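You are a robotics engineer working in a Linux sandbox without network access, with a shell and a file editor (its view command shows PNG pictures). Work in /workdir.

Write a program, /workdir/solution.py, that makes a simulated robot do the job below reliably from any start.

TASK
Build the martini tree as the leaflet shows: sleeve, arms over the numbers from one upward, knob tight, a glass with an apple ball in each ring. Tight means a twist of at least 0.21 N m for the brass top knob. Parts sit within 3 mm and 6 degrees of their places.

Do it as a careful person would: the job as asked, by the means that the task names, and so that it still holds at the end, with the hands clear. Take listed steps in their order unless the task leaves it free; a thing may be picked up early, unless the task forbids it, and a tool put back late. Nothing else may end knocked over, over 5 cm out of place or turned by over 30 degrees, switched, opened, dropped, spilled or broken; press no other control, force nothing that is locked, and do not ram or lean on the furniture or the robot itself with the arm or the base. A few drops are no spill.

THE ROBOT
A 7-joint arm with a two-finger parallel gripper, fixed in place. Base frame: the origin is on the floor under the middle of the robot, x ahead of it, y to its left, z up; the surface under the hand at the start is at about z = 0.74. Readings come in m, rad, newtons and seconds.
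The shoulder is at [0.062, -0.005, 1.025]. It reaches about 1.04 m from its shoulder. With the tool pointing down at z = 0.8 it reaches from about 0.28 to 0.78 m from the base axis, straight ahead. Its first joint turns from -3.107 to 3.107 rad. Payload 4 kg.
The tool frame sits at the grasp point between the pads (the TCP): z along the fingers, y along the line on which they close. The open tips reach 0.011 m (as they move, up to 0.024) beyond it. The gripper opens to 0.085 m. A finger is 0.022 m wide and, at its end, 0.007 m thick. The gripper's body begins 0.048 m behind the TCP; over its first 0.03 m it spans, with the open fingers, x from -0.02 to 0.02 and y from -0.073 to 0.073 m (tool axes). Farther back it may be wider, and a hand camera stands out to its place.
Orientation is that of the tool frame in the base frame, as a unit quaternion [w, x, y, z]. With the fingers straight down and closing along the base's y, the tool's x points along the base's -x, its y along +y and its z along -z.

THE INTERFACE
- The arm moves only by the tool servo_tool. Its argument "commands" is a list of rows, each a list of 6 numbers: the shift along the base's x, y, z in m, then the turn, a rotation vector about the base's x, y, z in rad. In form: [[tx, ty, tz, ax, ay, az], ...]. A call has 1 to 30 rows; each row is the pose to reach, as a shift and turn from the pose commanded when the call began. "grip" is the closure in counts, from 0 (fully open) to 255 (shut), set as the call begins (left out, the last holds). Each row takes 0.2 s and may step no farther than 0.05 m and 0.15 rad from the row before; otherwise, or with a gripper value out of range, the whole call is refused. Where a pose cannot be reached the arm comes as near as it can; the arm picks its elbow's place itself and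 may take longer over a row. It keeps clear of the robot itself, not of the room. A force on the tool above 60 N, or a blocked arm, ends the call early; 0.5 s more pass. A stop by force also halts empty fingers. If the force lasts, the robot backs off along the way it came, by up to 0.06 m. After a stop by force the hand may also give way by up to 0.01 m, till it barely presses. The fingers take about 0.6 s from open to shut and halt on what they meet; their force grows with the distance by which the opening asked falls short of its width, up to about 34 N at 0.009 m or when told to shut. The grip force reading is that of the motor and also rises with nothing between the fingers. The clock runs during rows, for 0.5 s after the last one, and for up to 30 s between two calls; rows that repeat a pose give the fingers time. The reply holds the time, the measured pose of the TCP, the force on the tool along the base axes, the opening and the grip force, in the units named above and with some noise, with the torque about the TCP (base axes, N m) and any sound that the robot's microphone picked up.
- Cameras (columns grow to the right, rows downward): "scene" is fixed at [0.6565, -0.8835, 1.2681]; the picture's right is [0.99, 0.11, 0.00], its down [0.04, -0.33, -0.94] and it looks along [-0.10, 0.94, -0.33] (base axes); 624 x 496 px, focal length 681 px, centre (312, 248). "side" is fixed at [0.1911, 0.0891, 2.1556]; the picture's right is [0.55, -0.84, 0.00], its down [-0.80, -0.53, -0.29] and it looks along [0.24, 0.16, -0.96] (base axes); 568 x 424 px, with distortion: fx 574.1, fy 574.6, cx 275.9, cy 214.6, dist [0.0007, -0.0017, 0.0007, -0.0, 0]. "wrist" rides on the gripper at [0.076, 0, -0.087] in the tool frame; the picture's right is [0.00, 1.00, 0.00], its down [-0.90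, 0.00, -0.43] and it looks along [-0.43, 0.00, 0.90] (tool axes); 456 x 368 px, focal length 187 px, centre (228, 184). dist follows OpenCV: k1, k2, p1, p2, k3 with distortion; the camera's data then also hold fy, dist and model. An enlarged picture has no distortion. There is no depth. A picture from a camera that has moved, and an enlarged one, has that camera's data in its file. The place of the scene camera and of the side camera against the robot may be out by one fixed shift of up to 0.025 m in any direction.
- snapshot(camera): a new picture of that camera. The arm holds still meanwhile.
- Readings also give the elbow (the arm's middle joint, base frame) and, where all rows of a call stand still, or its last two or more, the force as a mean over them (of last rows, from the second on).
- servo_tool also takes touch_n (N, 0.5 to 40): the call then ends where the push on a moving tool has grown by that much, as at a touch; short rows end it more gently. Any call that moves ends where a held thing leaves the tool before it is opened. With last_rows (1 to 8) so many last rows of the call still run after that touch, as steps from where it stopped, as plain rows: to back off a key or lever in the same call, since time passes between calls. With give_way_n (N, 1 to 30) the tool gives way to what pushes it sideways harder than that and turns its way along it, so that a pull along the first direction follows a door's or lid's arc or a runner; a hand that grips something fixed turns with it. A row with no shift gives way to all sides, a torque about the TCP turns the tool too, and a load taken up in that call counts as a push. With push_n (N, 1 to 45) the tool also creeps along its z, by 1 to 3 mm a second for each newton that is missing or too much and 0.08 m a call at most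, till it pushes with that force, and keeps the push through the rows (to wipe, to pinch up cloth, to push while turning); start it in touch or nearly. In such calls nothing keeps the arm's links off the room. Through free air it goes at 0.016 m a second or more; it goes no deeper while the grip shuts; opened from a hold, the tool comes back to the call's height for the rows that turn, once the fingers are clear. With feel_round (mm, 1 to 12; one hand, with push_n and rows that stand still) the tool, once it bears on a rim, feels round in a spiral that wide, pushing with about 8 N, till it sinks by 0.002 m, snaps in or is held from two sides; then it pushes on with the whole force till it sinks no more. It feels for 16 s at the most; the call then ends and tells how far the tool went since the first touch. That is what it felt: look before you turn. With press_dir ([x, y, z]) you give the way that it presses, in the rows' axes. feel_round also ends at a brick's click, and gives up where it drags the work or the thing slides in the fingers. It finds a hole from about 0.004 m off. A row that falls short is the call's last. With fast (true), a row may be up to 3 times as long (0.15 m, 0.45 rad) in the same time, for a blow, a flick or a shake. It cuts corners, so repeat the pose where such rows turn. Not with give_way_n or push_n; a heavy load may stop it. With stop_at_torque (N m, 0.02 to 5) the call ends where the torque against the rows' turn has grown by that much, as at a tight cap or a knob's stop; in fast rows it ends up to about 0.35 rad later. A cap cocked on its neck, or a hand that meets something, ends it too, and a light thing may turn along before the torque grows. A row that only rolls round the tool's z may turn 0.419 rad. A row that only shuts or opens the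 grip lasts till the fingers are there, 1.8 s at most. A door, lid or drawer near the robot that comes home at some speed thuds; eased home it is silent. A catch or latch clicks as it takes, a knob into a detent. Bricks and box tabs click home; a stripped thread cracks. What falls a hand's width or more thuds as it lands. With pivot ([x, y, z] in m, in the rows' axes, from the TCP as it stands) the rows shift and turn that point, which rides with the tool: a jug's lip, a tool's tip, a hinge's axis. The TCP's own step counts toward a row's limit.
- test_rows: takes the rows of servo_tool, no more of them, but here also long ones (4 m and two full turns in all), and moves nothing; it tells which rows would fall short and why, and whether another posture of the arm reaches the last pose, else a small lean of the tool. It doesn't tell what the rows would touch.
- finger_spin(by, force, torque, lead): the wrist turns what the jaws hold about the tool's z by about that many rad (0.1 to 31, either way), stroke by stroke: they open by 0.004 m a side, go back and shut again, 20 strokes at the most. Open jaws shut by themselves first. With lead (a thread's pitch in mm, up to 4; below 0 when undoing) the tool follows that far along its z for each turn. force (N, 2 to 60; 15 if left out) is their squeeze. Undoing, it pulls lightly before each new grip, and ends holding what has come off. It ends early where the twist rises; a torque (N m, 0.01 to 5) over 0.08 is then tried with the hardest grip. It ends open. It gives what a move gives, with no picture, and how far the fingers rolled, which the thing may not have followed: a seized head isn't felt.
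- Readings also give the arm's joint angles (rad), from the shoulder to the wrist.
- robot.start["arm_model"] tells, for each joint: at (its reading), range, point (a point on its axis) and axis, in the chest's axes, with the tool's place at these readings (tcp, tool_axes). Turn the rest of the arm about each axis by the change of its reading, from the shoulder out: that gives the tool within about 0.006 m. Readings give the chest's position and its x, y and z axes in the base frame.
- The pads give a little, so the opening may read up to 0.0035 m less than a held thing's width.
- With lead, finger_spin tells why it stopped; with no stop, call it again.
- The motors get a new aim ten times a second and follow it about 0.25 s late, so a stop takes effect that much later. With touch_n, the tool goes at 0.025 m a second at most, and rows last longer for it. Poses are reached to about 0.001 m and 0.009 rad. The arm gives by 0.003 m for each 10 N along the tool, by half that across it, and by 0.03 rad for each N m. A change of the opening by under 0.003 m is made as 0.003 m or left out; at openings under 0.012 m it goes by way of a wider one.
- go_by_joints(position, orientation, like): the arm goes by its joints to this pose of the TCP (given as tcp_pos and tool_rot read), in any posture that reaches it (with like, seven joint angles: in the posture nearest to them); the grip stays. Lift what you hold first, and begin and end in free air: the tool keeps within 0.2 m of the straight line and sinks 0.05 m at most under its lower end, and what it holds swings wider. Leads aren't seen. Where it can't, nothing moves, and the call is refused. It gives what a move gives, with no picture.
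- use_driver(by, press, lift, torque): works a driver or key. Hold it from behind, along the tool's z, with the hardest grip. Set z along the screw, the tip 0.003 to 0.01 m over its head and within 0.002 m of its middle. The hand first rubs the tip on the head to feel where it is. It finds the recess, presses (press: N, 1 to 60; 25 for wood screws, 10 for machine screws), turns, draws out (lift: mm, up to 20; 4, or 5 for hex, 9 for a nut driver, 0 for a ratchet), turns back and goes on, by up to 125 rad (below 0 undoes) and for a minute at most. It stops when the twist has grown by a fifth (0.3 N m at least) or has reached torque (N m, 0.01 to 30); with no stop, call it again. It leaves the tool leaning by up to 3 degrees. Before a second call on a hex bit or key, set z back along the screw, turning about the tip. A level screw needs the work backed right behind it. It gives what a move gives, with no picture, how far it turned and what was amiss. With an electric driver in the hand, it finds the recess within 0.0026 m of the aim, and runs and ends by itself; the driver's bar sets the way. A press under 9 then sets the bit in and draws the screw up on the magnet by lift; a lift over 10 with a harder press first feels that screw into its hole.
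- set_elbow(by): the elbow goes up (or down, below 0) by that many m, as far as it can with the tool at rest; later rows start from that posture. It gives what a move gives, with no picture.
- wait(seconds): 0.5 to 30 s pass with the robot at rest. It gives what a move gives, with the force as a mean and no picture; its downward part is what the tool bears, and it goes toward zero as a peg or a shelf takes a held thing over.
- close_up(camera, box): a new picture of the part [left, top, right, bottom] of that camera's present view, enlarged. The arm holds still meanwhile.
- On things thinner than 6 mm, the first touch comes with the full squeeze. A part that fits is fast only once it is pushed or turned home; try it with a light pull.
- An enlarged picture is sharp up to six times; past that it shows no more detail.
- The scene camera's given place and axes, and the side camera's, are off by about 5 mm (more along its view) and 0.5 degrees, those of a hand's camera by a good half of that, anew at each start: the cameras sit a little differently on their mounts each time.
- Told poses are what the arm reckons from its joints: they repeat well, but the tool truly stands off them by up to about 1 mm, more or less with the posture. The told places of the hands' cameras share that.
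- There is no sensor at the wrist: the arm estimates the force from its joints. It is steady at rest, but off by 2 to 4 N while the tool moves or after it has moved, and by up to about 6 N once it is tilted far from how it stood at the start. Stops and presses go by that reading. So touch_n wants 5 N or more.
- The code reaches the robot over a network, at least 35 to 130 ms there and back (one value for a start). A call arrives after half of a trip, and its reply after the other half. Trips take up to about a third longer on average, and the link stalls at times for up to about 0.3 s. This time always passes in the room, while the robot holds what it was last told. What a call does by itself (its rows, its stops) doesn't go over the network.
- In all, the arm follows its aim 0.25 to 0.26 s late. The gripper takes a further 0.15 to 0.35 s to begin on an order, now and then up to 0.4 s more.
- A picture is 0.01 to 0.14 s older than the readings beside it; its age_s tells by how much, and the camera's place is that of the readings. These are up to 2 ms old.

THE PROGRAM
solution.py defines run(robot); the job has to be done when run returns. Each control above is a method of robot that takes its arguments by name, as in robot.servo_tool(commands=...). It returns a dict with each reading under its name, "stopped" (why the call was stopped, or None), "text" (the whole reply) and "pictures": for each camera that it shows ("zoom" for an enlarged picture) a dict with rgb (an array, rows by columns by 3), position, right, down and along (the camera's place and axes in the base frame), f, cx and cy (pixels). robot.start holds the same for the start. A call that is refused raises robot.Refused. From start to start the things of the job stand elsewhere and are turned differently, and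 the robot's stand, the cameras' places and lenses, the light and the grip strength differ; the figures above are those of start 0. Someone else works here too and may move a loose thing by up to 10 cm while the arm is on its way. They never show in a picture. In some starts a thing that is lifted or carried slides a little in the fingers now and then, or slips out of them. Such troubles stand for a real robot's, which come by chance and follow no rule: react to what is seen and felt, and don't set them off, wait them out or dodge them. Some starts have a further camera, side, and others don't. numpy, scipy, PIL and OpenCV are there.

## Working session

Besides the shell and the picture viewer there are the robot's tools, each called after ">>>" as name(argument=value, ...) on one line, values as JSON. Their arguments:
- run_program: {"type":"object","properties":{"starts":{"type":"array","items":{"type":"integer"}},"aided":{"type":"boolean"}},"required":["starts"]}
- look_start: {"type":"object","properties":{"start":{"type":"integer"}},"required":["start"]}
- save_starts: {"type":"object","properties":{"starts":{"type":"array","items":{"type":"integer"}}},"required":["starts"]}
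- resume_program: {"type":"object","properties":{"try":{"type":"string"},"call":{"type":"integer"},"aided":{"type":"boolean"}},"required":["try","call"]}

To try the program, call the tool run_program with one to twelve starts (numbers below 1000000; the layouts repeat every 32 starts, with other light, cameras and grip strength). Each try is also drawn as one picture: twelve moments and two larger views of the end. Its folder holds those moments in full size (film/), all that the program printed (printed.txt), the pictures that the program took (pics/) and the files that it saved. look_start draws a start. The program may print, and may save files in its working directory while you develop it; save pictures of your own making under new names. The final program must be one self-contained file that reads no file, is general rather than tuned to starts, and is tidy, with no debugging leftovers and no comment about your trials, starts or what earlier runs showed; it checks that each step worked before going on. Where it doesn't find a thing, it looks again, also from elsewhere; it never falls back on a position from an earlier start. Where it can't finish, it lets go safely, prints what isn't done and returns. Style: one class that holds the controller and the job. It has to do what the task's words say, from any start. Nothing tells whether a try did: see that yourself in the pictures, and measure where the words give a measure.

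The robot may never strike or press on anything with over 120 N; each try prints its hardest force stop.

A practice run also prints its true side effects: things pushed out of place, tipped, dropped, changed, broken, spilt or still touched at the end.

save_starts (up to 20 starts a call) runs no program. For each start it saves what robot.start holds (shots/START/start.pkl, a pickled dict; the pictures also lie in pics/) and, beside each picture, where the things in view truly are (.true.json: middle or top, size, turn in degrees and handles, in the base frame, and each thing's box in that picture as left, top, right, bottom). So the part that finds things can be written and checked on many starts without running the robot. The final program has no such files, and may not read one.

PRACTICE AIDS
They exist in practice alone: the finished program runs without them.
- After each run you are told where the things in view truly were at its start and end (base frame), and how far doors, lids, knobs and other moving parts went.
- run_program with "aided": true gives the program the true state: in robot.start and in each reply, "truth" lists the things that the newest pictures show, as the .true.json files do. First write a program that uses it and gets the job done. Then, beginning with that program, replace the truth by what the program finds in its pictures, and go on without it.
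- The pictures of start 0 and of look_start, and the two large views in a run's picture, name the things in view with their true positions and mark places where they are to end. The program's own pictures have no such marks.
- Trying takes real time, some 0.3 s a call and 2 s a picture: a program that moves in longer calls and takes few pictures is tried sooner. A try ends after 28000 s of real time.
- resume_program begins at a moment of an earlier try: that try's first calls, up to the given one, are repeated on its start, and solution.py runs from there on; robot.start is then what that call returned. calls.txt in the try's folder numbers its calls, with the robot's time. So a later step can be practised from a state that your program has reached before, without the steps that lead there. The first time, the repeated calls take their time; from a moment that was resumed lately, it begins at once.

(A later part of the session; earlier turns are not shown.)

View /workdir/runs/042_start35/film.png

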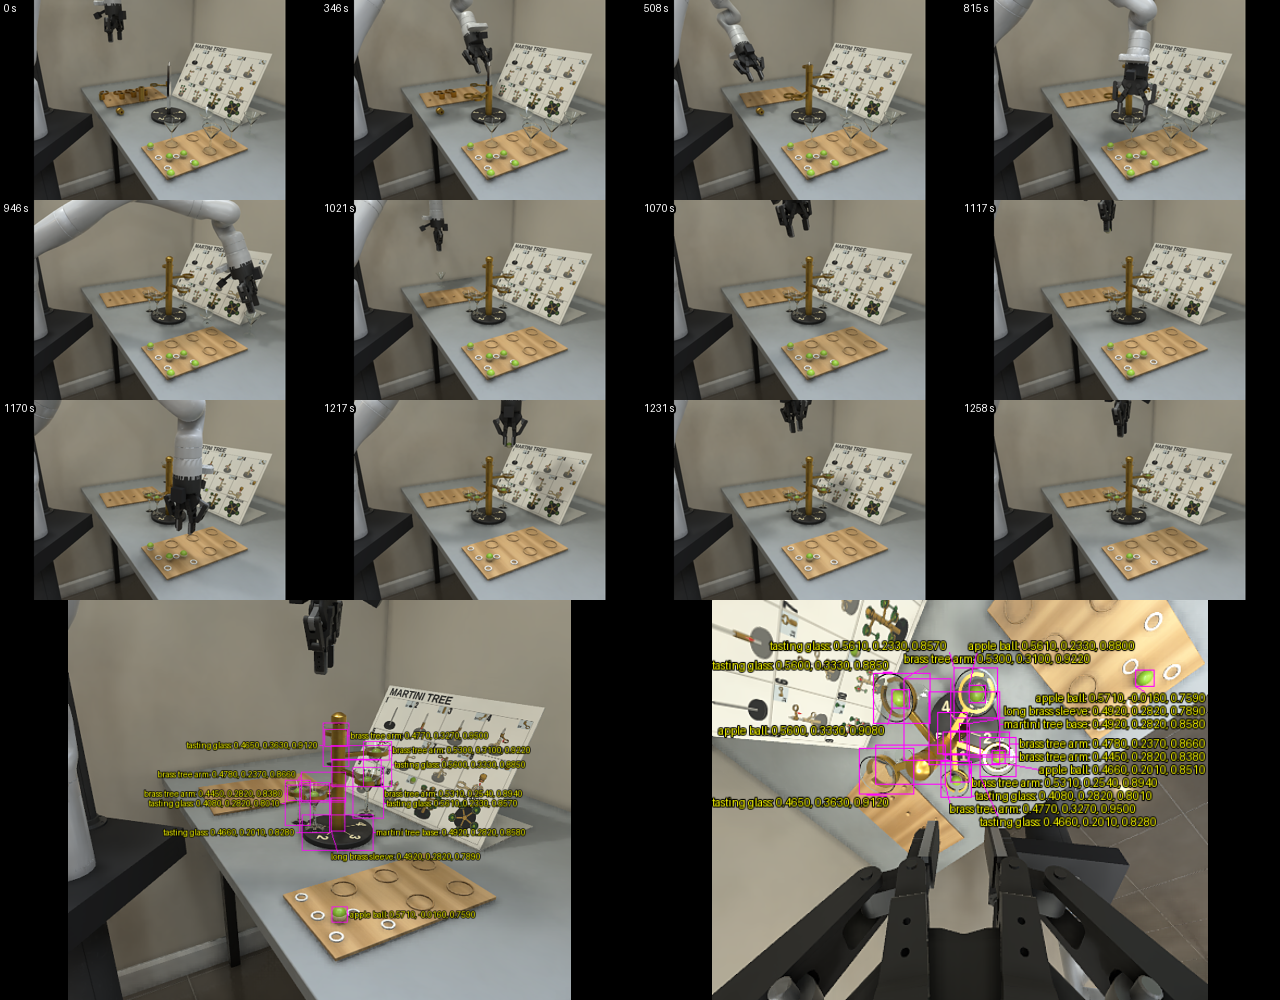

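View /workdir/runs/042_start47/film.png

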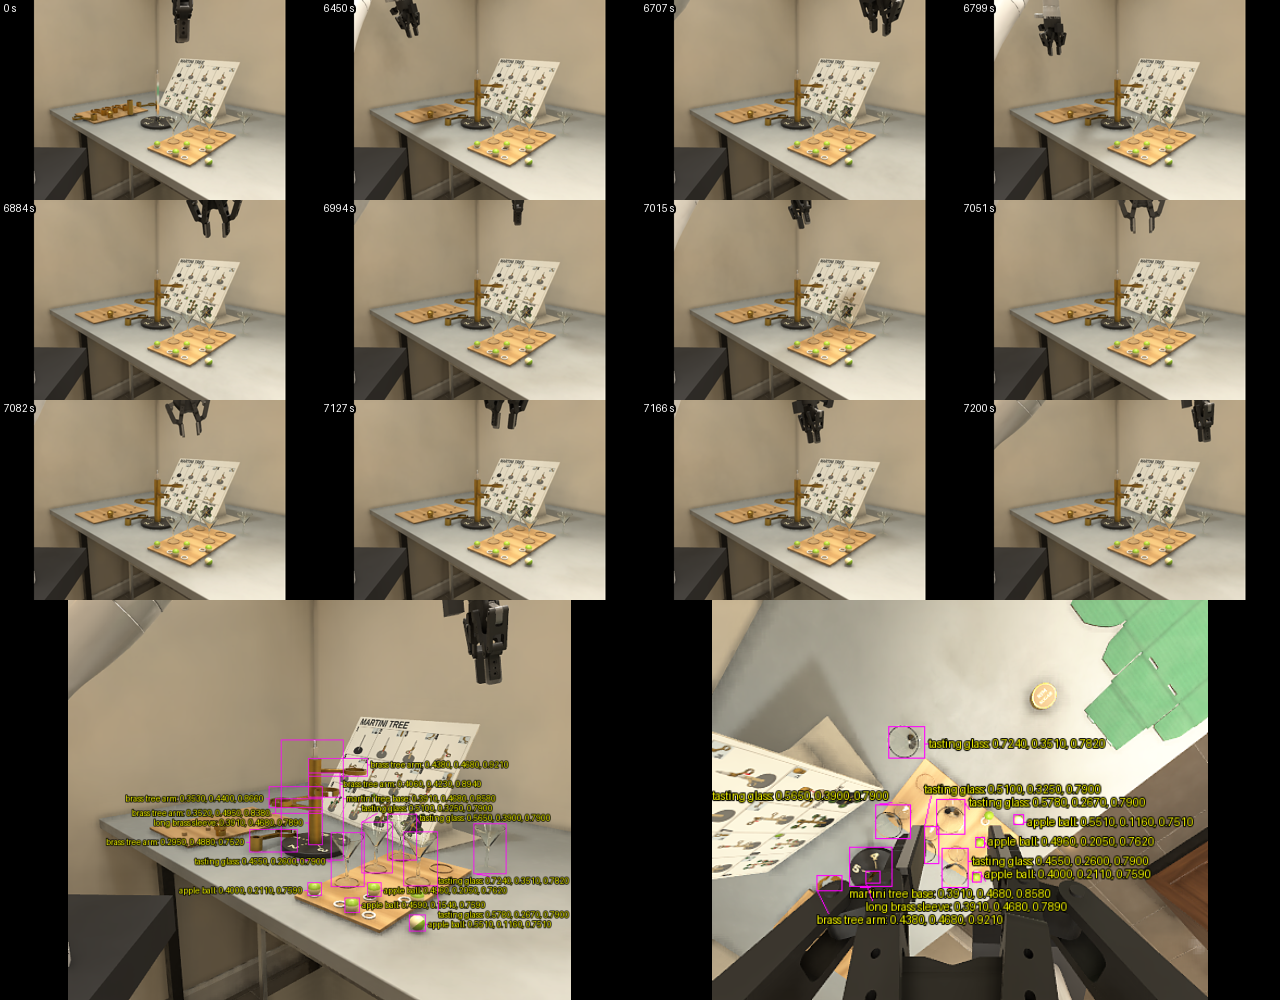

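```bash
cd /workdir && cat dev/p7_job.py
```

```text
    # ----------------------------------------------------------------------------------- handling

    def grasp(self, plan):
        """Closes the fingers on a part, looking at it on the way down."""
        thing, target = plan.thing, plan.path[-1]
        self.travel(plan.path[0], plan.joints[0])
        self.set_opening(plan.width + SLACK[thing.kind])
        self.way_out, self.in_doubt = self.tool, True
        self.check_around(thing)
        for height in (0.025, 0):
            self.watch_base()
            before = thing.pose
            if not self.measure(thing, [self.close_up(surface(thing))], (0.002, 0.002, 0.001), 0.012):
                raise Mishap(f"the {thing.kind} is not where it was")
            pinch = carry(inv(before) @ target, fingertip(plan.width) * UP)[2] * UP
            target = shifted(target, carry(thing.pose, pinch) - carry(before, pinch),
                             np.cross(before[:3, 2], thing.pose[:3, 2]), carry(before, pinch))
            self.move(pose(height * plan.away) @ target, touch=8)
        self.set_opening(plan.width - SQUEEZE[thing.kind])
        thing.grip, thing.width, thing.setbacks = in_hand(thing.kind, inv(self.tool) @ thing.pose), plan.width, 0
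        self.loose, self.mounted = without(self.loose, thing), without(self.mounted, thing)
        self.held, thing.source = thing, Record(above=plan.path[0], joints=plan.joints[0], tool=self.tool)
        if not self.holding() or abs(self.opening + 0.001 - plan.width) > 0.004:
            self.let_go()
            raise Mishap(f"the fingers did not close on the {thing.kind}")
        self.in_doubt = False

    def pick(self, plan):
        """Takes up a loose part and sees how it lies in the hand."""
        self.grasp(plan)
        self.move(pose(LIFT * plan.away) @ self.tool, step=0.012)
        self.look_at_hand(anew=True)

    def check_around(self, thing):
        """Makes sure that what stood round a part is still in its place."""
        near = [other for other in without(self.loose, thing) if norm(middle(other) - middle(thing)) < 0.12]
        view = self.close_up(np.vstack([surface(other) for other in near + [thing]]))
        for other in near:
            if (in_sight(view, surface(other)[::8]).mean() > 0.9 and self.setbacks < 3
                    and self.is_gone(other, [view], (0.002, 0.002, 0.0001), 0.002)):
                raise Mishap(f"a {other.kind} near the {thing.kind} is not where it was")

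    def look_at_hand(self, anew=False):
        """Measures how the held part lies in the hand; unless it has just been taken, it should lie as before."""
        thing, before = self.held, self.held.grip
        if not self.holding():
            raise Mishap(f"the {thing.kind} has slipped out of the fingers")
        view = self.close_up(carry(self.tool @ before, cloud(thing.kind)), 0.006)
        turns = turn("z", np.array([0, -12, 12, -24, 24, 36] if anew and thing.kind == "sleeve" else [0]) * DEG)
        pinch = carry(self.tool, (fingertip(thing.width) - 0.008) * UP)
        swings = [*product([0], (0, -7, 7, -14, 14, -22, 22, -30, 30)), *product((-5, 5, -10, 10), [0])]
        for slips in ([(0, (0, 0))], product((0, 0.005, 0.01), swings)):
            guesses = [shifted(self.tool @ before @ turned, -drop * UP, self.tool[:3, :2] @ swing * DEG, pinch)
                       for (drop, swing), turned in product(slips, turns)]
            thing.pose = guesses[0]
            seen = self.measure(thing, [view], 0.002, 0.03, 0.08, guesses=guesses)
            if thing.score > (0.8 if thing.kind == "arm" else SURE[thing.kind]):  # an arm's tilt may show in little
                break
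        if not seen:
            raise Mishap(f"cannot make out the {thing.kind} in the hand")
        thing.grip = in_hand(thing.kind, inv(self.tool) @ thing.pose)
        swing, shift = norm((thing.grip - before)[:3, 2:], axis=0)
        if not anew and (shift > 0.008 or swing > 0.1):
            raise Mishap(f"the {thing.kind} has slid in the fingers")

    def look_at_base(self, *views):
        if not self.measure(self.base, views, (0.002, 0.002, 1e-5), 1e-5, 0.001):
            self.disc = None
            raise Mishap("the base is not where it was")
        self.base.pose = turned_to_marks(self.base.pose, views)

    def let_go(self):
        """Opens the fingers and draws them back; until it is seen again, the part may lie anywhere."""
        thing, self.held, self.in_doubt = self.held, None, True
        thing.pose = self.tool @ thing.grip
        self.set_opening(thing.width + SLACK[thing.kind])
        self.way_out = self.tool @ pose(-RETREAT[thing.kind] * UP)
        self.move(self.way_out, step=0.012)
        return thing

    def over(self, seat, height):
        """The tool pose that has the held part at a height over its seat."""
        return lifted(self.base.pose @ seat, height) @ inv(self.held.grip)

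    def height_over(self, seat):
        return (self.tool @ self.held.grip - self.base.pose @ seat)[2, 3]

    def lower(self, seat, height, force=6, step=0.01):
        """Lowers the held part to a height over its seat; tells how far over that it has come to stand."""
        target, opening = self.over(seat, height), self.held.width + SLACK[self.held.kind]
        if self.clearance(between([self.tool, target], 0.006), opening, self.obstacles(), 0.001) <= 0:
            raise Mishap(f"the {self.held.kind} lies so in the fingers that the hand would touch something")
        self.slide(target, step, force)
        if not self.holding():
            raise Mishap(f"the {self.held.kind} has slipped out of the fingers")
        return self.height_over(seat) - height

    def thread(self, seat, entry):
        """Feels the held part past the edge that it meets at this height over its seat."""
        for attempt in range(8):
            aim = pose(0.0007 * attempt ** 0.5 * heading(2.4 * attempt)) @ seat
            self.lower(aim, entry + 0.004)
            if self.held.kind != "glass":  # its faint foot does not show against the ring
                self.look_at_hand()
            short = self.lower(aim, entry - 0.015, 5, 0.003)
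            if short < 0.005 or short < 0.009 and self.lower(aim, entry - 0.015, 8, 0.003) < 0.005:
                return
        raise Mishap(f"the {self.held.kind} does not go in")

    def come_over_rod(self, plan):
        """Measures the rod's top from aside, then brings the held part over it."""
        top = carry(self.base.pose, corners(0.012, SHOULDER))
        self.look_at_base(self.close_up(surface(self.base)), self.close_up(top))
        self.way_out = self.over(plan.seat, plan.goal.rise)
        self.move(self.way_out)
        self.look_at_hand()

    def stack(self, plan):
        """Guides the held sleeve or arm down the rod."""
        self.come_over_rod(plan)
        self.thread(plan.seat, SHOULDER - carry(plan.seat, cloud(self.held.kind))[:, 2].min())
        if self.lower(plan.seat, -0.001, 10) > 0.003 and self.lower(plan.seat, -0.001, 20) > 0.008:
            raise Mishap(f"the {self.held.kind} sticks on the rod")

    def screw_on(self, plan):
        """Sets the held knob on the stud and turns it tight."""
        self.come_over_rod(plan)
        for attempt in range(8):
            aim = pose(0.0007 * attempt ** 0.5 * heading(2.4 * attempt)) @ plan.seat
            self.lower(aim, 0.004)
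            self.look_at_hand()
            if self.lower(aim, -0.009, 6, 0.003) < 0.0055:
                return self.tighten(plan)
        raise Mishap("the knob does not go on the stud")

    def twist(self):
        """Turns the knob on a little with the hardest grip and tells the twist: the torque that letting go ends."""
        self.set_opening(0)
        self.move(self.tool @ turn("z", 0.12))
        wound = self.reply["torque"][2]
        self.set_opening(self.held.width + SLACK["knob"])
        return wound - self.reply["torque"][2]

    def tighten(self, plan):
        """Spins the knob between the fingers down the stud until it is tight on the arms."""
        for _ in range(6):
            stopped = self.read(self.robot.finger_spin(by=31, lead=PITCH_MM, torque=1.35 * TIGHT)) or ""
            self.way_out = lifted(self.tool, 0.05)
            if stopped:
                break
            self.slide(lifted(self.tool, -self.height_over(self.rest("knob", plan.goal.number))), touch=8)
        self.tight = "rose to the torque" in stopped or any(self.twist() > 1.1 * TIGHT for _ in range(3))

    def hang(self, plan):
        """Lowers the held glass, foot first, through an arm's ring."""
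        arm = self.part_on_tree("arm", plan.goal.number)
        view = self.close_up(carry(arm.pose, circle(RING_OUTER, 0, RING_AT)[:, :3]))
        if self.is_gone(arm, [view], (0.002, 0.002, 0.0003), 0.003, guesses=arm.pose @ PLAY):
            self.disc = None
            raise Mishap("the ring is not where it was")
        seat = self.seats("glass", plan.goal.number)[plan.index]
        self.way_out = self.over(seat, plan.goal.rise)
        self.move(self.way_out, touch=8)
        self.thread(seat, GLASS_WAIST)
        self.settle(plan)

    def settle(self, plan):
        """Sets the held glass upright into the ring round its stem; it is not drawn out again: its foot may catch."""
        seat = min(self.seats("glass", plan.goal.number), key=lambda seat: norm(self.over(seat, 0) - self.tool))
        with suppress(Mishap):
            self.lower(seat, 0.012, 5)
            self.look_at_hand()
        with suppress(Mishap):
            if self.lower(seat, 0, 5, 0.004) > 0.004:
                self.lower(seat, 0, 7, 0.004)

    def fill(self, plan):
        """Brings the held ball into the mouth of a glass."""
        glass = self.part_on_tree("glass", plan.goal.number)
        if self.is_gone(glass, [self.close_up(surface(glass))], (0.002, 0.002, 0.001)):
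            self.disc = None
            raise Mishap("the glass is not where it was")
        seat = self.seats("ball", plan.goal.number)[plan.index]
        if all(self.lower(seat, 0, force) > 0.003 for force in (5, 7)):
            raise Mishap("the hand met something over the glass")

    def rest(self, kind, number):
        """The pose in the base's frame that a part has on the finished tree."""
        if kind == "knob":
            return pose((DISC + SLEEVE + KIT["arm"] * HUB) * UP)
        if kind == "ball":
            return pose(carry(self.part_on_tree("glass", number).seat, BALL_SEAT * UP))
        return self.seats(kind, number)[0]

    def note_if_seated(self, kind, number, views):
        """Counts a part as mounted if the views show it in its place on the tree; a knob that is higher is slack."""
        thing = Record(kind=kind, number=number, pose=self.base.pose @ self.rest(kind, number))
        guesses = lifted(thing.pose, np.c_[[0, 0.004, 0.008, 0.012] if kind == "knob" else [0]])
        if not self.measure(thing, views, (0.001, 0.001, 0.0005), 0.05 if kind == "glass" else 0.003, guesses=guesses):
            return False
        if kind == "knob" and thing.pose[2, 3] > guesses[0, 2, 3] + 0.0035:
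            self.tight = False
        self.mounted.append(thing)
        return True

    def mount(self, plan, work):
        """Does this work with the held part on the tree, lets go and sees that the part is in its place."""
        kind, number = self.held.kind, plan.goal.number
        self.reviewed = False
        work(plan)
        self.let_go()
        view = self.close_up(carry(self.base.pose @ self.rest(kind, number), cloud(kind)))
        if not self.note_if_seated(kind, number, [view]):
            raise Mishap(f"the {kind} is not in its place on the tree")

    def park(self, plan):
        """Sets the held part down on the table, lets go and sees how it lies."""
        with suppress(Mishap):
            self.look_at_hand()
        self.lower(plan.seat, -0.001)
        thing = self.let_go()
        self.loose.append(thing)
        view = self.close_up(surface(thing))
        if not any(self.measure(thing, [view], 0.003, 0.05, 0.2, reach) for reach in (0.003, 0.007)):
            raise Mishap(f"the {thing.kind} is not where it was let go")

    def turn_over(self, plan):
        """Stands an arm that is held from below on its ring, and lays it flat while its hub turns in the fingers."""
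        self.look_at_hand()
        self.lower(plan.seat, -0.001)
        for tool in swinging_down(self.base.pose @ plan.seat[None])[1:, 0] @ self.tool:
            self.slide(tool, 0.008, touch=20)
        self.let_go()

    def put_back(self):
        """Sets the held part down where it was taken, or, if there is no way there, on what is under it."""
        source = self.held.source
        try:
            self.travel(source.above, source.joints)
            self.slide(lifted(source.tool, -0.002), touch=6)
        except NoWay:
            self.slide(lifted(self.tool, TABLE - self.tool[2, 3]), touch=6)
        self.let_go()

    def put_down(self):
        """Takes the held part to the tree, or else to the table; after some setbacks with it, it is set down anyhow."""
        thing, in_doubt = self.held, self.in_doubt
        goals = self.goals(thing.kind) if thing.setbacks < 3 else [self.parking(thing.kind)] * (thing.setbacks < 6)
        plans = (self.plan_placing(thing, thing.grip, thing.width, goal, self.joints) for goal in goals)
        plan = next(filter(None, plans), None)
        if plan is None:
            self.put_back()
            raise Mishap(f"found no place for the {thing.kind}")
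        self.travel(plan.path[0], plan.joints[0])
        self.way_out = self.tool
        if plan.goal.ways is PARKED:
            self.park(plan)
        elif plan.goal.ways is ON_ITS_RING:
            self.turn_over(plan)
            in_doubt = True
        else:
            self.look_at_hand()
            self.mount(plan, {"knob": self.screw_on, "glass": self.hang, "ball": self.fill}.get(thing.kind, self.stack))
        self.in_doubt = in_doubt

    def amiss(self):
        """The parts on the tree that need a hand: a knob that is not tight, and glasses that hang askew."""
        askew = min(ASKEW + 0.5 * DEG * self.mendings, 6 * DEG)
        return [thing for thing in self.mounted if thing.kind == "knob" and not self.tight
                or thing.kind == "glass" and thing.pose[2, 2] < np.cos(askew)]

    def mend(self, thing):
        """Takes hold of a part on the tree again, to tighten it or to set it upright."""
        self.setbacks += 1
        self.mendings += 1
        plan = self.plan_pick(thing, self.goal(thing.kind, thing.number))
        if plan is None:
            self.in_doubt = True
            raise Mishap(f"found no grip on the {thing.kind} on the tree")
        self.grasp(plan)
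        self.mount(plan.placing, self.tighten if thing.kind == "knob" else self.settle)
        self.in_doubt = False

    # ------------------------------------------------------------------------------------ the job

    def review_tree(self):
        """Looks at the tree from three sides to see which parts are on it, and gives the views."""
        centre = self.base.pose[:3, 3]
        crown = centre + np.vstack([circle(CROWN, height)[:, :3] for height in (0, ROD_TOP)])
        views = self.from_three_sides(centre, crown)
        self.look_at_base(*views)
        for thing in self.tree()[1:]:
            if thing.kind == "arm":
                self.measure(thing, views, (0.0005, 0.0005, 0.0003), 0.003, guesses=thing.pose @ PLAY)
            if thing.kind in ("glass", "ball") and self.is_gone(thing, views, 0.001, 0.05):
                self.mounted = without(self.mounted, thing)
        undone = self.undone()
        for kind, number in [step for step in undone if step == undone[0] or step[0] == undone[0][0] == "ball"]:
            self.note_if_seated(kind, number, views)
        self.reviewed = True
        return views

    def advance(self):
        """Does the next thing that has to be done."""
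        if self.disc is None:
            self.find_base()
        elif self.held:
            self.put_down()
        elif self.in_doubt:
            self.survey()
        elif not self.reviewed and self.undone()[:1] in ([("glass", 0)], [("ball", 0)], []):
            self.review_tree()
        elif self.amiss():
            self.mend(self.amiss()[0])
        else:
            self.pick(self.choose())

    def back_out(self):
        """Gets the hand into free air after a mishap."""
        self.setbacks += 1
        self.read(self.robot.wait(seconds=0.5))
        if self.held and not self.holding():
            self.set_opening(self.held.width + SLACK[self.held.kind])
            self.held, self.in_doubt = None, True
        if self.held:
            self.held.setbacks += 1
        if self.way_out is not None and self.slide(self.way_out, 0.01, 8 if self.held else 20) and self.held:
            with suppress(Mishap):
                self.let_go()  # it has caught on something

    def build(self):
        """Works until the tree is seen to be complete or nothing more comes of it, and says what is left undone."""
        fewest, fruitless = len(STEPS), 0
        while (self.undone() or self.amiss() or not self.reviewed) and fruitless < 40:
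            try:
                self.advance()
            except (Mishap, self.robot.Refused) as mishap:
                self.log(f"MISHAP {mishap}")  # DEBUG
                print(f"Trying again: {str(mishap).split(';')[0]}.")
                if CONFIG.get("strict"): return  # DEBUG
                self.back_out()
            fruitless += 1
            if len(self.undone()) < fewest:
                fewest, fruitless, self.setbacks = len(self.undone()), 0, 0
        if self.held:
            with suppress(Mishap, self.robot.Refused):
                self.put_back()
        left = self.undone() + [(part.kind, part.number) for part in self.amiss()]
        left = [f"{kind} {number + 1}" for kind, number in left]
        print(f"Not done: {', '.join(left)}." if left else "The martini tree is built.")


def run(robot):
    MartiniTreeBuilder(robot).build()
```

```bash
cd /workdir && cat dev/p5_look.py
```

```text
    # ------------------------------------------------------------------------------------ looking

    @staticmethod
    def told_camera(picture):
        axes = np.column_stack([picture["right"], picture["down"], picture["along"]])
        return pose(picture["position"], Rotation.from_matrix(axes).as_matrix())

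    def make_view(self, picture):
        image, told = picture["rgb"].clip(0, 255).astype(np.uint8), self.told_camera(picture)
        edges, noise = edge_field(picture["rgb"].astype(np.float32))
        return Record(image=image, edges=edges, noise=noise, planes=None, told=told, camera=told @ self.mount_error,
                      focal=picture["f"], centre=np.array([picture["cx"], picture["cy"]]) - 0.5,
                      tool=self.tool, opening=self.opening)

    def enlarge(self, box):
        return self.robot.close_up(camera="wrist", box=[int(round(edge)) for edge in box])["pictures"]["zoom"]

    def pixel_shares(self, camera, points):
        """Where points lie in the picture of the hand camera at this pose, as shares of its width and height."""
        size = np.array(self.lens["rgb"].shape[1::-1])
        return project(Record(camera=camera, focal=self.lens["f"], centre=size / 2), points) / size

    def close_up(self, points, border=0.01):
        """An enlarged view that holds these points and a border round them."""
        camera, size = self.tool @ self.eye_in_hand, np.array(self.lens["rgb"].shape[1::-1])
        shares = self.pixel_shares(camera, points).clip(0, 1)
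        border = border * self.lens["f"] / size / norm(points - camera[:3, 3], axis=1).min()
        extent = np.clip((np.ptp(shares, axis=0) + 2 * border).max(), 1 / 6, 1)
        corner = ((shares.min(0) + shares.max(0) - extent) / 2).clip(0, 1 - extent)
        return self.make_view(self.enlarge(np.r_[corner * size, (corner + extent) * size]))

    def panorama(self, zoom=3):
        """One large view, put together from enlarged pictures of all that the fingers leave free."""
        height, width = self.lens["rgb"].shape[:2]
        rows = int(np.ceil(0.6 * zoom))
        image = np.zeros((rows * height - zoom, zoom * width, 3), np.float32)
        whole = {"f": zoom * self.lens["f"], "cx": zoom * self.lens["cx"], "cy": zoom * self.lens["cy"]}
        for column, row in product(range(zoom), range(rows)):
            tile = self.enlarge(np.array([column, row, column + 1, row + 1]) * [width, height, width, height] / zoom)
            scale = whole["f"] / tile["f"]
            warp = np.array([[scale, 0, whole["cx"] - 0.5 - scale * (tile["cx"] - 0.5)],
                             [0, scale, whole["cy"] - 0.5 - scale * (tile["cy"] - 0.5)]])
            part = cv2.warpAffine(tile["rgb"], warp, image.shape[1::-1], flags=cv2.INTER_CUBIC,
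                                  borderMode=cv2.BORDER_REPLICATE).astype(np.float32)
            top, left = row * height, column * width
            if column or row:  # each picture has its own exposure
                seam = np.s_[top:top + height, left - 1] if column else np.s_[top - 1, :width]
                part *= np.median((image[seam] + 1) / (part[seam] + 1))
            image[top:top + height, left:left + width] = part[top:top + height, left:left + width]
        return self.make_view({**tile, **whole, "rgb": image})

    def go_to_see(self, point, offset, wanted):
        """Aims the camera at a point from about this offset, so that most of the wanted points are in view."""
        inward = unit((SHOULDER_AT - point) * (1, 1, 0))
        tools, costs = [], []
        pulls = (-0.45, -0.3, -0.15, 0, 0.15, 0.3, 0.5, 0.75, 1)
        for pull, scale, roll in product(pulls, (0.85, 1, 1.2, 1.5), np.arange(12) * 30 * DEG):
            eye = point + scale * norm(offset) * unit(unit(offset) + pull * inward)
            ray = unit(point - eye)
            right = unit(np.cross(np.cross(ray, heading(roll)), ray))
            camera = pose(eye, np.column_stack([right, np.cross(ray, right), ray])) @ turn("x", -18 * DEG)
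            tools.append(camera @ inv(self.eye_in_hand))
            shares = self.pixel_shares(camera, wanted)
            unseen = ((shares < 0.03) | (shares > (0.97, 0.62))).any(1).mean()
            costs.append(4 * abs(pull) + 6 * abs(scale - 1) + 12 * unseen)
        joints, effort = postures(np.array(tools)[:, None], self.joints)
        obstacles = self.obstacles()
        usable = (i for i in np.argsort(effort + costs) if np.isfinite(effort[i])
                  and self.clearance([tools[i]], self.opening, obstacles) > 0.025
                  and self.headroom([tools[i]], self.opening) > 0.03
                  and self.elbow_room(joints[i], obstacles) > FOREARM)
        for i in islice(usable, 6):
            with suppress(NoWay):
                self.travel(tools[i], joints[i, 0])
                return
        raise NoWay("found no place to look from")

    def all_but(self, thing):
        """The things that may hide this one."""
        in_the_hand = [Record(kind=self.held.kind, pose=self.tool @ self.held.grip)] if self.held else []
        return without(self.tree() + self.loose, thing) + in_the_hand * (self.held is not thing)

    def is_gone(self, thing, views, *spreads, **more):
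        """Measures a thing that the views should show well; tells whether they show that it is not there."""
        shown = sum(len(visible_outline(view, thing.kind, thing.pose, self.all_but(thing))) for view in views)
        return shown > 25 and not self.measure(thing, views, *spreads, **more) and thing.score < 0.6 * SURE[thing.kind]

    def measure(self, thing, views, shift=0.002, tilt=0.03, yaw=0.05, reach=0.004, guesses=None):
        """Fits a thing to views, near where it is thought to be or near a guess; tells whether it is there."""
        spread = np.r_[np.broadcast_to(shift, 3), tilt, tilt, yaw]
        expected = [thing.pose] if guesses is None else guesses
        found = best_fit(thing.kind, expected, views, spread, reach, self.all_but(thing))
        thing.score = found.score
        if thing.score > 0.8 * SURE[thing.kind]:
            thing.pose, thing.seat = found.pose, inv(self.base.pose) @ found.pose
        return thing.score > 0.8 * SURE[thing.kind]

    def find_base(self):
        """Looks for the base from high up."""
        self.slide(lifted(self.tool, max(0, TABLE + 0.38 - self.tool[2, 3])), touch=10 if self.base else None)
        for azimuth in (22, -20, 55, 0, -55, 40):
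            with suppress(Mishap):
                outward = heading(azimuth * DEG)
                aim = 0.56 * outward + TABLE * UP
                self.go_to_see(aim, 0.52 * UP - 0.04 * outward, oblong(aim, outward, 0.22, 0.42))
                overview = self.panorama(2)
                self.study_base(dark_disc(overview))
                self.boards = self.boards or find_boards([overview], self.base.pose)
                self.watch_base(anew=True)
                return
        raise Mishap("did not find the base")

    def from_three_sides(self, centre, points):
        """Views of points from three places high over a centre."""
        views = []
        for angle in (-100, 0, 100):
            side = carry(turn("z", angle * DEG), unit(centre * (-1, -1, 0)))
            self.go_to_see(centre + 0.05 * UP, 0.12 * side + 0.4 * UP, points[::len(points) // 50])
            views.append(self.close_up(points))
        return views

    def study_base(self, frame):
        """Measures the base and reads its numbers."""
        views = self.from_three_sides(frame[:3, 3], carry(frame, cloud("base")))
        frame, _, score = calibrate(frame, views)
        frame = turned_to_marks(frame, views)
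        numbers, likeness = read_numbers(frame, views)
        self.log(f"BASE score {score:.2f} numbers {likeness:.2f} {numbers / DEG}")  # DEBUG
        if min(score / SURE["base"], likeness / 0.6) < (0.6 if self.mounted else 1):
            raise Mishap("that is not the base")
        self.base, self.numbers = Record(kind="base", pose=frame @ turn("z", numbers[0])), numbers - numbers[0]

    def watch_base(self, anew=False):
        """Makes sure by the scene camera, unless the arm is in its way, that the base has not been moved."""
        if not (anew or self.disc):
            return
        picture = self.robot.snapshot(camera="scene")["pictures"]["scene"]
        light = cv2.GaussianBlur(picture["rgb"].mean(2, dtype=np.float32), (0, 0), 1.5)
        eye = Record(camera=self.told_camera(picture), focal=picture["f"], centre=(picture["cx"], picture["cy"]))
        if anew:
            rim = project(eye, carry(self.base.pose, circle(0.075, DISC / 2)[:, :3]))
            size = np.ptp(rim, axis=0).astype(int)
            darkest = cv2.minMaxLoc(cv2.getRectSubPix(cv2.blur(light, size), (51, 51), rim.mean(0)))[2]
            centre = rim.mean(0) + darkest - 25
            self.disc = Record(centre=centre, size=size + 16, patch=cv2.getRectSubPix(light, size + 16, centre))
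        window = cv2.getRectSubPix(light, self.disc.size + (160, 100), self.disc.centre)
        likeness = cv2.matchTemplate(window, self.disc.patch, cv2.TM_CCOEFF_NORMED)
        elbow, wrist, tool = forward(self.joints)
        arm = project(eye, np.vstack([np.linspace(elbow, wrist, 8), np.linspace(wrist, tool[:3, 3], 8)]))
        hidden = (abs(arm - self.disc.centre) < self.disc.size / 2 + 0.4 * self.disc.size[0]).all(1).any()
        self.log(f"WATCH here {likeness[49:52, 78:83].max():.2f} best {likeness.max():.2f} {np.array(cv2.minMaxLoc(likeness)[3]) - (80, 50)} {'hidden' * int(hidden)}")  # DEBUG
        if not hidden and likeness.max() > max(0.68, likeness[49:52, 78:83].max() + 0.08):
            self.disc = None
            raise Mishap("the base has been moved")

    def survey(self):
        """Takes stock of the parts on the tree and those that lie about; looks a second time if some are missing."""
        found, of_the_tree = [], [] if self.table is None else self.review_tree()
        for breadth, strictness in ((1, 1), (1.1, 0.8)):
            if any(self.missing(kind, found) for kind in KIT):
                views = self.look_over_table(breadth)
                if self.table is None:
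                    self.get_bearings(views)
                new = self.take_stock(views + of_the_tree, found, strictness)
                self.loose = found + new
                for thing in new:
                    if thing.score < 0.8 and (thing.kind in ("arm", "knob") or self.setbacks > 3):
                        self.look_closer(thing, views)
                found = self.loose
        self.in_doubt = False

    def look_closer(self, thing, earlier):
        """Settles by close views from three sides which way round a part lies, and whether it is one at all."""
        spots = grid(middle(thing), 0.025, 0.0027).reshape(-1, 3)
        spots[:, 2] = self.ground(spots)
        ways = USUAL[thing.kind] + UNUSUAL.get(thing.kind, [])
        rivals = search(thing.kind, 14, earlier, spots, self.all_but(thing), ways, thorough=True)
        with suppress(NoWay):
            views = self.from_three_sides(middle(thing), surface(thing))
            if self.is_gone(thing, views, 0.003, 0.1, 0.1, guesses=[one.pose for one in [thing] + rivals]):
                self.loose = without(self.loose, thing)

    def missing(self, kind, found):
        return KIT[kind] - sum(thing.kind == kind for thing in self.mounted + found + [self.held] if thing)

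    def look_over_table(self, breadth):
        """Views from several places of the table round the base and the boards; a breadth over one takes in more."""
        if len(self.boards) == 2:
            first, second = (board.pose[:3, 3] - BOARD * UP for board in self.boards)
            centre, outward = (first + second) / 2, unit(np.cross(first - second, UP))
        else:
            centre, outward = self.base.pose[:3, 3], unit(self.base.pose[:3, 3] * (1, 1, 0))
        outward *= np.sign(outward @ centre)
        along = np.cross(UP, outward)
        along *= np.sign(along @ (self.tool[:3, 3] - centre) + 1e-6)
        wanted, views = oblong(centre, outward, 0.26 * breadth, 0.52 * breadth), []
        for aside, back in (*product((0.33, 0, -0.33), [0.2]), *product((-0.38, -0.15, 0.15, 0.38), [0.03])):
            with suppress(NoWay):
                aim = centre + self.random.normal((breadth * aside, 0.02), 0.02) @ (along, outward)
                self.go_to_see(aim, 0.46 * UP - back * outward, wanted[abs((wanted - aim) @ along) < 0.35])
                views.append(self.panorama())
        for aside in (0.13, 0, -0.13) if self.table is None else ():  # for what stands at the back
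            with suppress(NoWay):
                aim = centre + 0.28 * outward + 0.1 * UP
                wanted = np.vstack([oblong(aim + height * UP, outward, 0.06, 0.35) for height in (-0.1, 0.18)])
                self.go_to_see(aim, 0.38 * UP - 0.42 * outward + aside * along, wanted)
                views.append(self.panorama(2))
        if len(views) < 3:
            raise Mishap("saw too little of the table")
        return views

    def get_bearings(self, views):
        """Finds the true places of the camera and of the fingers on the hand, and the fixed things in the room."""
        frame, self.mount_error, _ = calibrate(self.base.pose, views)
        self.base.pose = turned_to_marks(frame, views)
        leaflets = find_leaflets(views, self.random)
        if not leaflets and self.setbacks < 2:
            raise Mishap("did not see where the leaflet stands")
        fingers = [self.close_up(carry(self.tool, pad[:, :3]), 0.009) for pad in np.split(pad_edges(self.opening), 2)]
        self.tool_error = pose(finger_offset(fingers))
        self.read(self.reply)
        self.eye_in_hand = inv(self.tool) @ fingers[0].camera
        self.log(f'CALIBRATED {difference(np.eye(4), self.mount_error) * 1000} fingers {self.tool_error[:3, 3] * 1000} base {self.base.pose[:3, 3] * 1000}')  # DEBUG
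        self.grey, self.boards = table_grey(views, self.base.pose), find_boards(views, self.base.pose)
        self.table = find_table(views, self.base.pose, self.boards)
        self.fixtures = np.vstack(leaflets + [fence(self.table)])
        self.bare = bare_table(views, self.base.pose, self.table, self.grey)

    def take_stock(self, views, found, strictness):
        """Those of the parts not found so far that the views show."""
        spots = grid(self.base.pose[:3, 3], 0.62, 0.0027).reshape(-1, 3)
        spots = spots[within(self.table, spots, -0.02) & (norm(spots[:, :2], axis=1) < 1.0)]
        spots = spots[cKDTree(self.fixtures[:, :2]).query(spots[:, :2], distance_upper_bound=0.007)[0] > 0.007]
        spots = spots[busy(views, spots + 0.02 * UP)]
        spots[:, 2] = self.ground(spots)
        brassy = spots[has_its_colour("knob", colours(views, spots + 0.015 * UP), self.grey)]
        known, new = self.tree() + found, []
        for (ways, thorough), kind in product(((USUAL, False), (UNUSUAL, False), (USUAL, True)), KIT):
            if kind in ways and self.missing(kind, found + new):
                places, tries = brassy if kind == "knob" else spots, 2 * self.missing(kind, found + new) + 10
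                for thing in search(kind, tries * (1 + 2 * thorough), views, places, known + new, ways[kind], thorough):
                    colour = np.nanmedian(colours(views, middle(thing) + 0.4 * cloud("ball")), axis=0)
                    if (self.missing(kind, found + new) and thing.score > strictness * SURE[kind]
                            and has_its_colour(kind, colour, self.grey)
                            and not any(overlap(thing, other) for other in known + new)):
                        new.append(thing)
        return new
```

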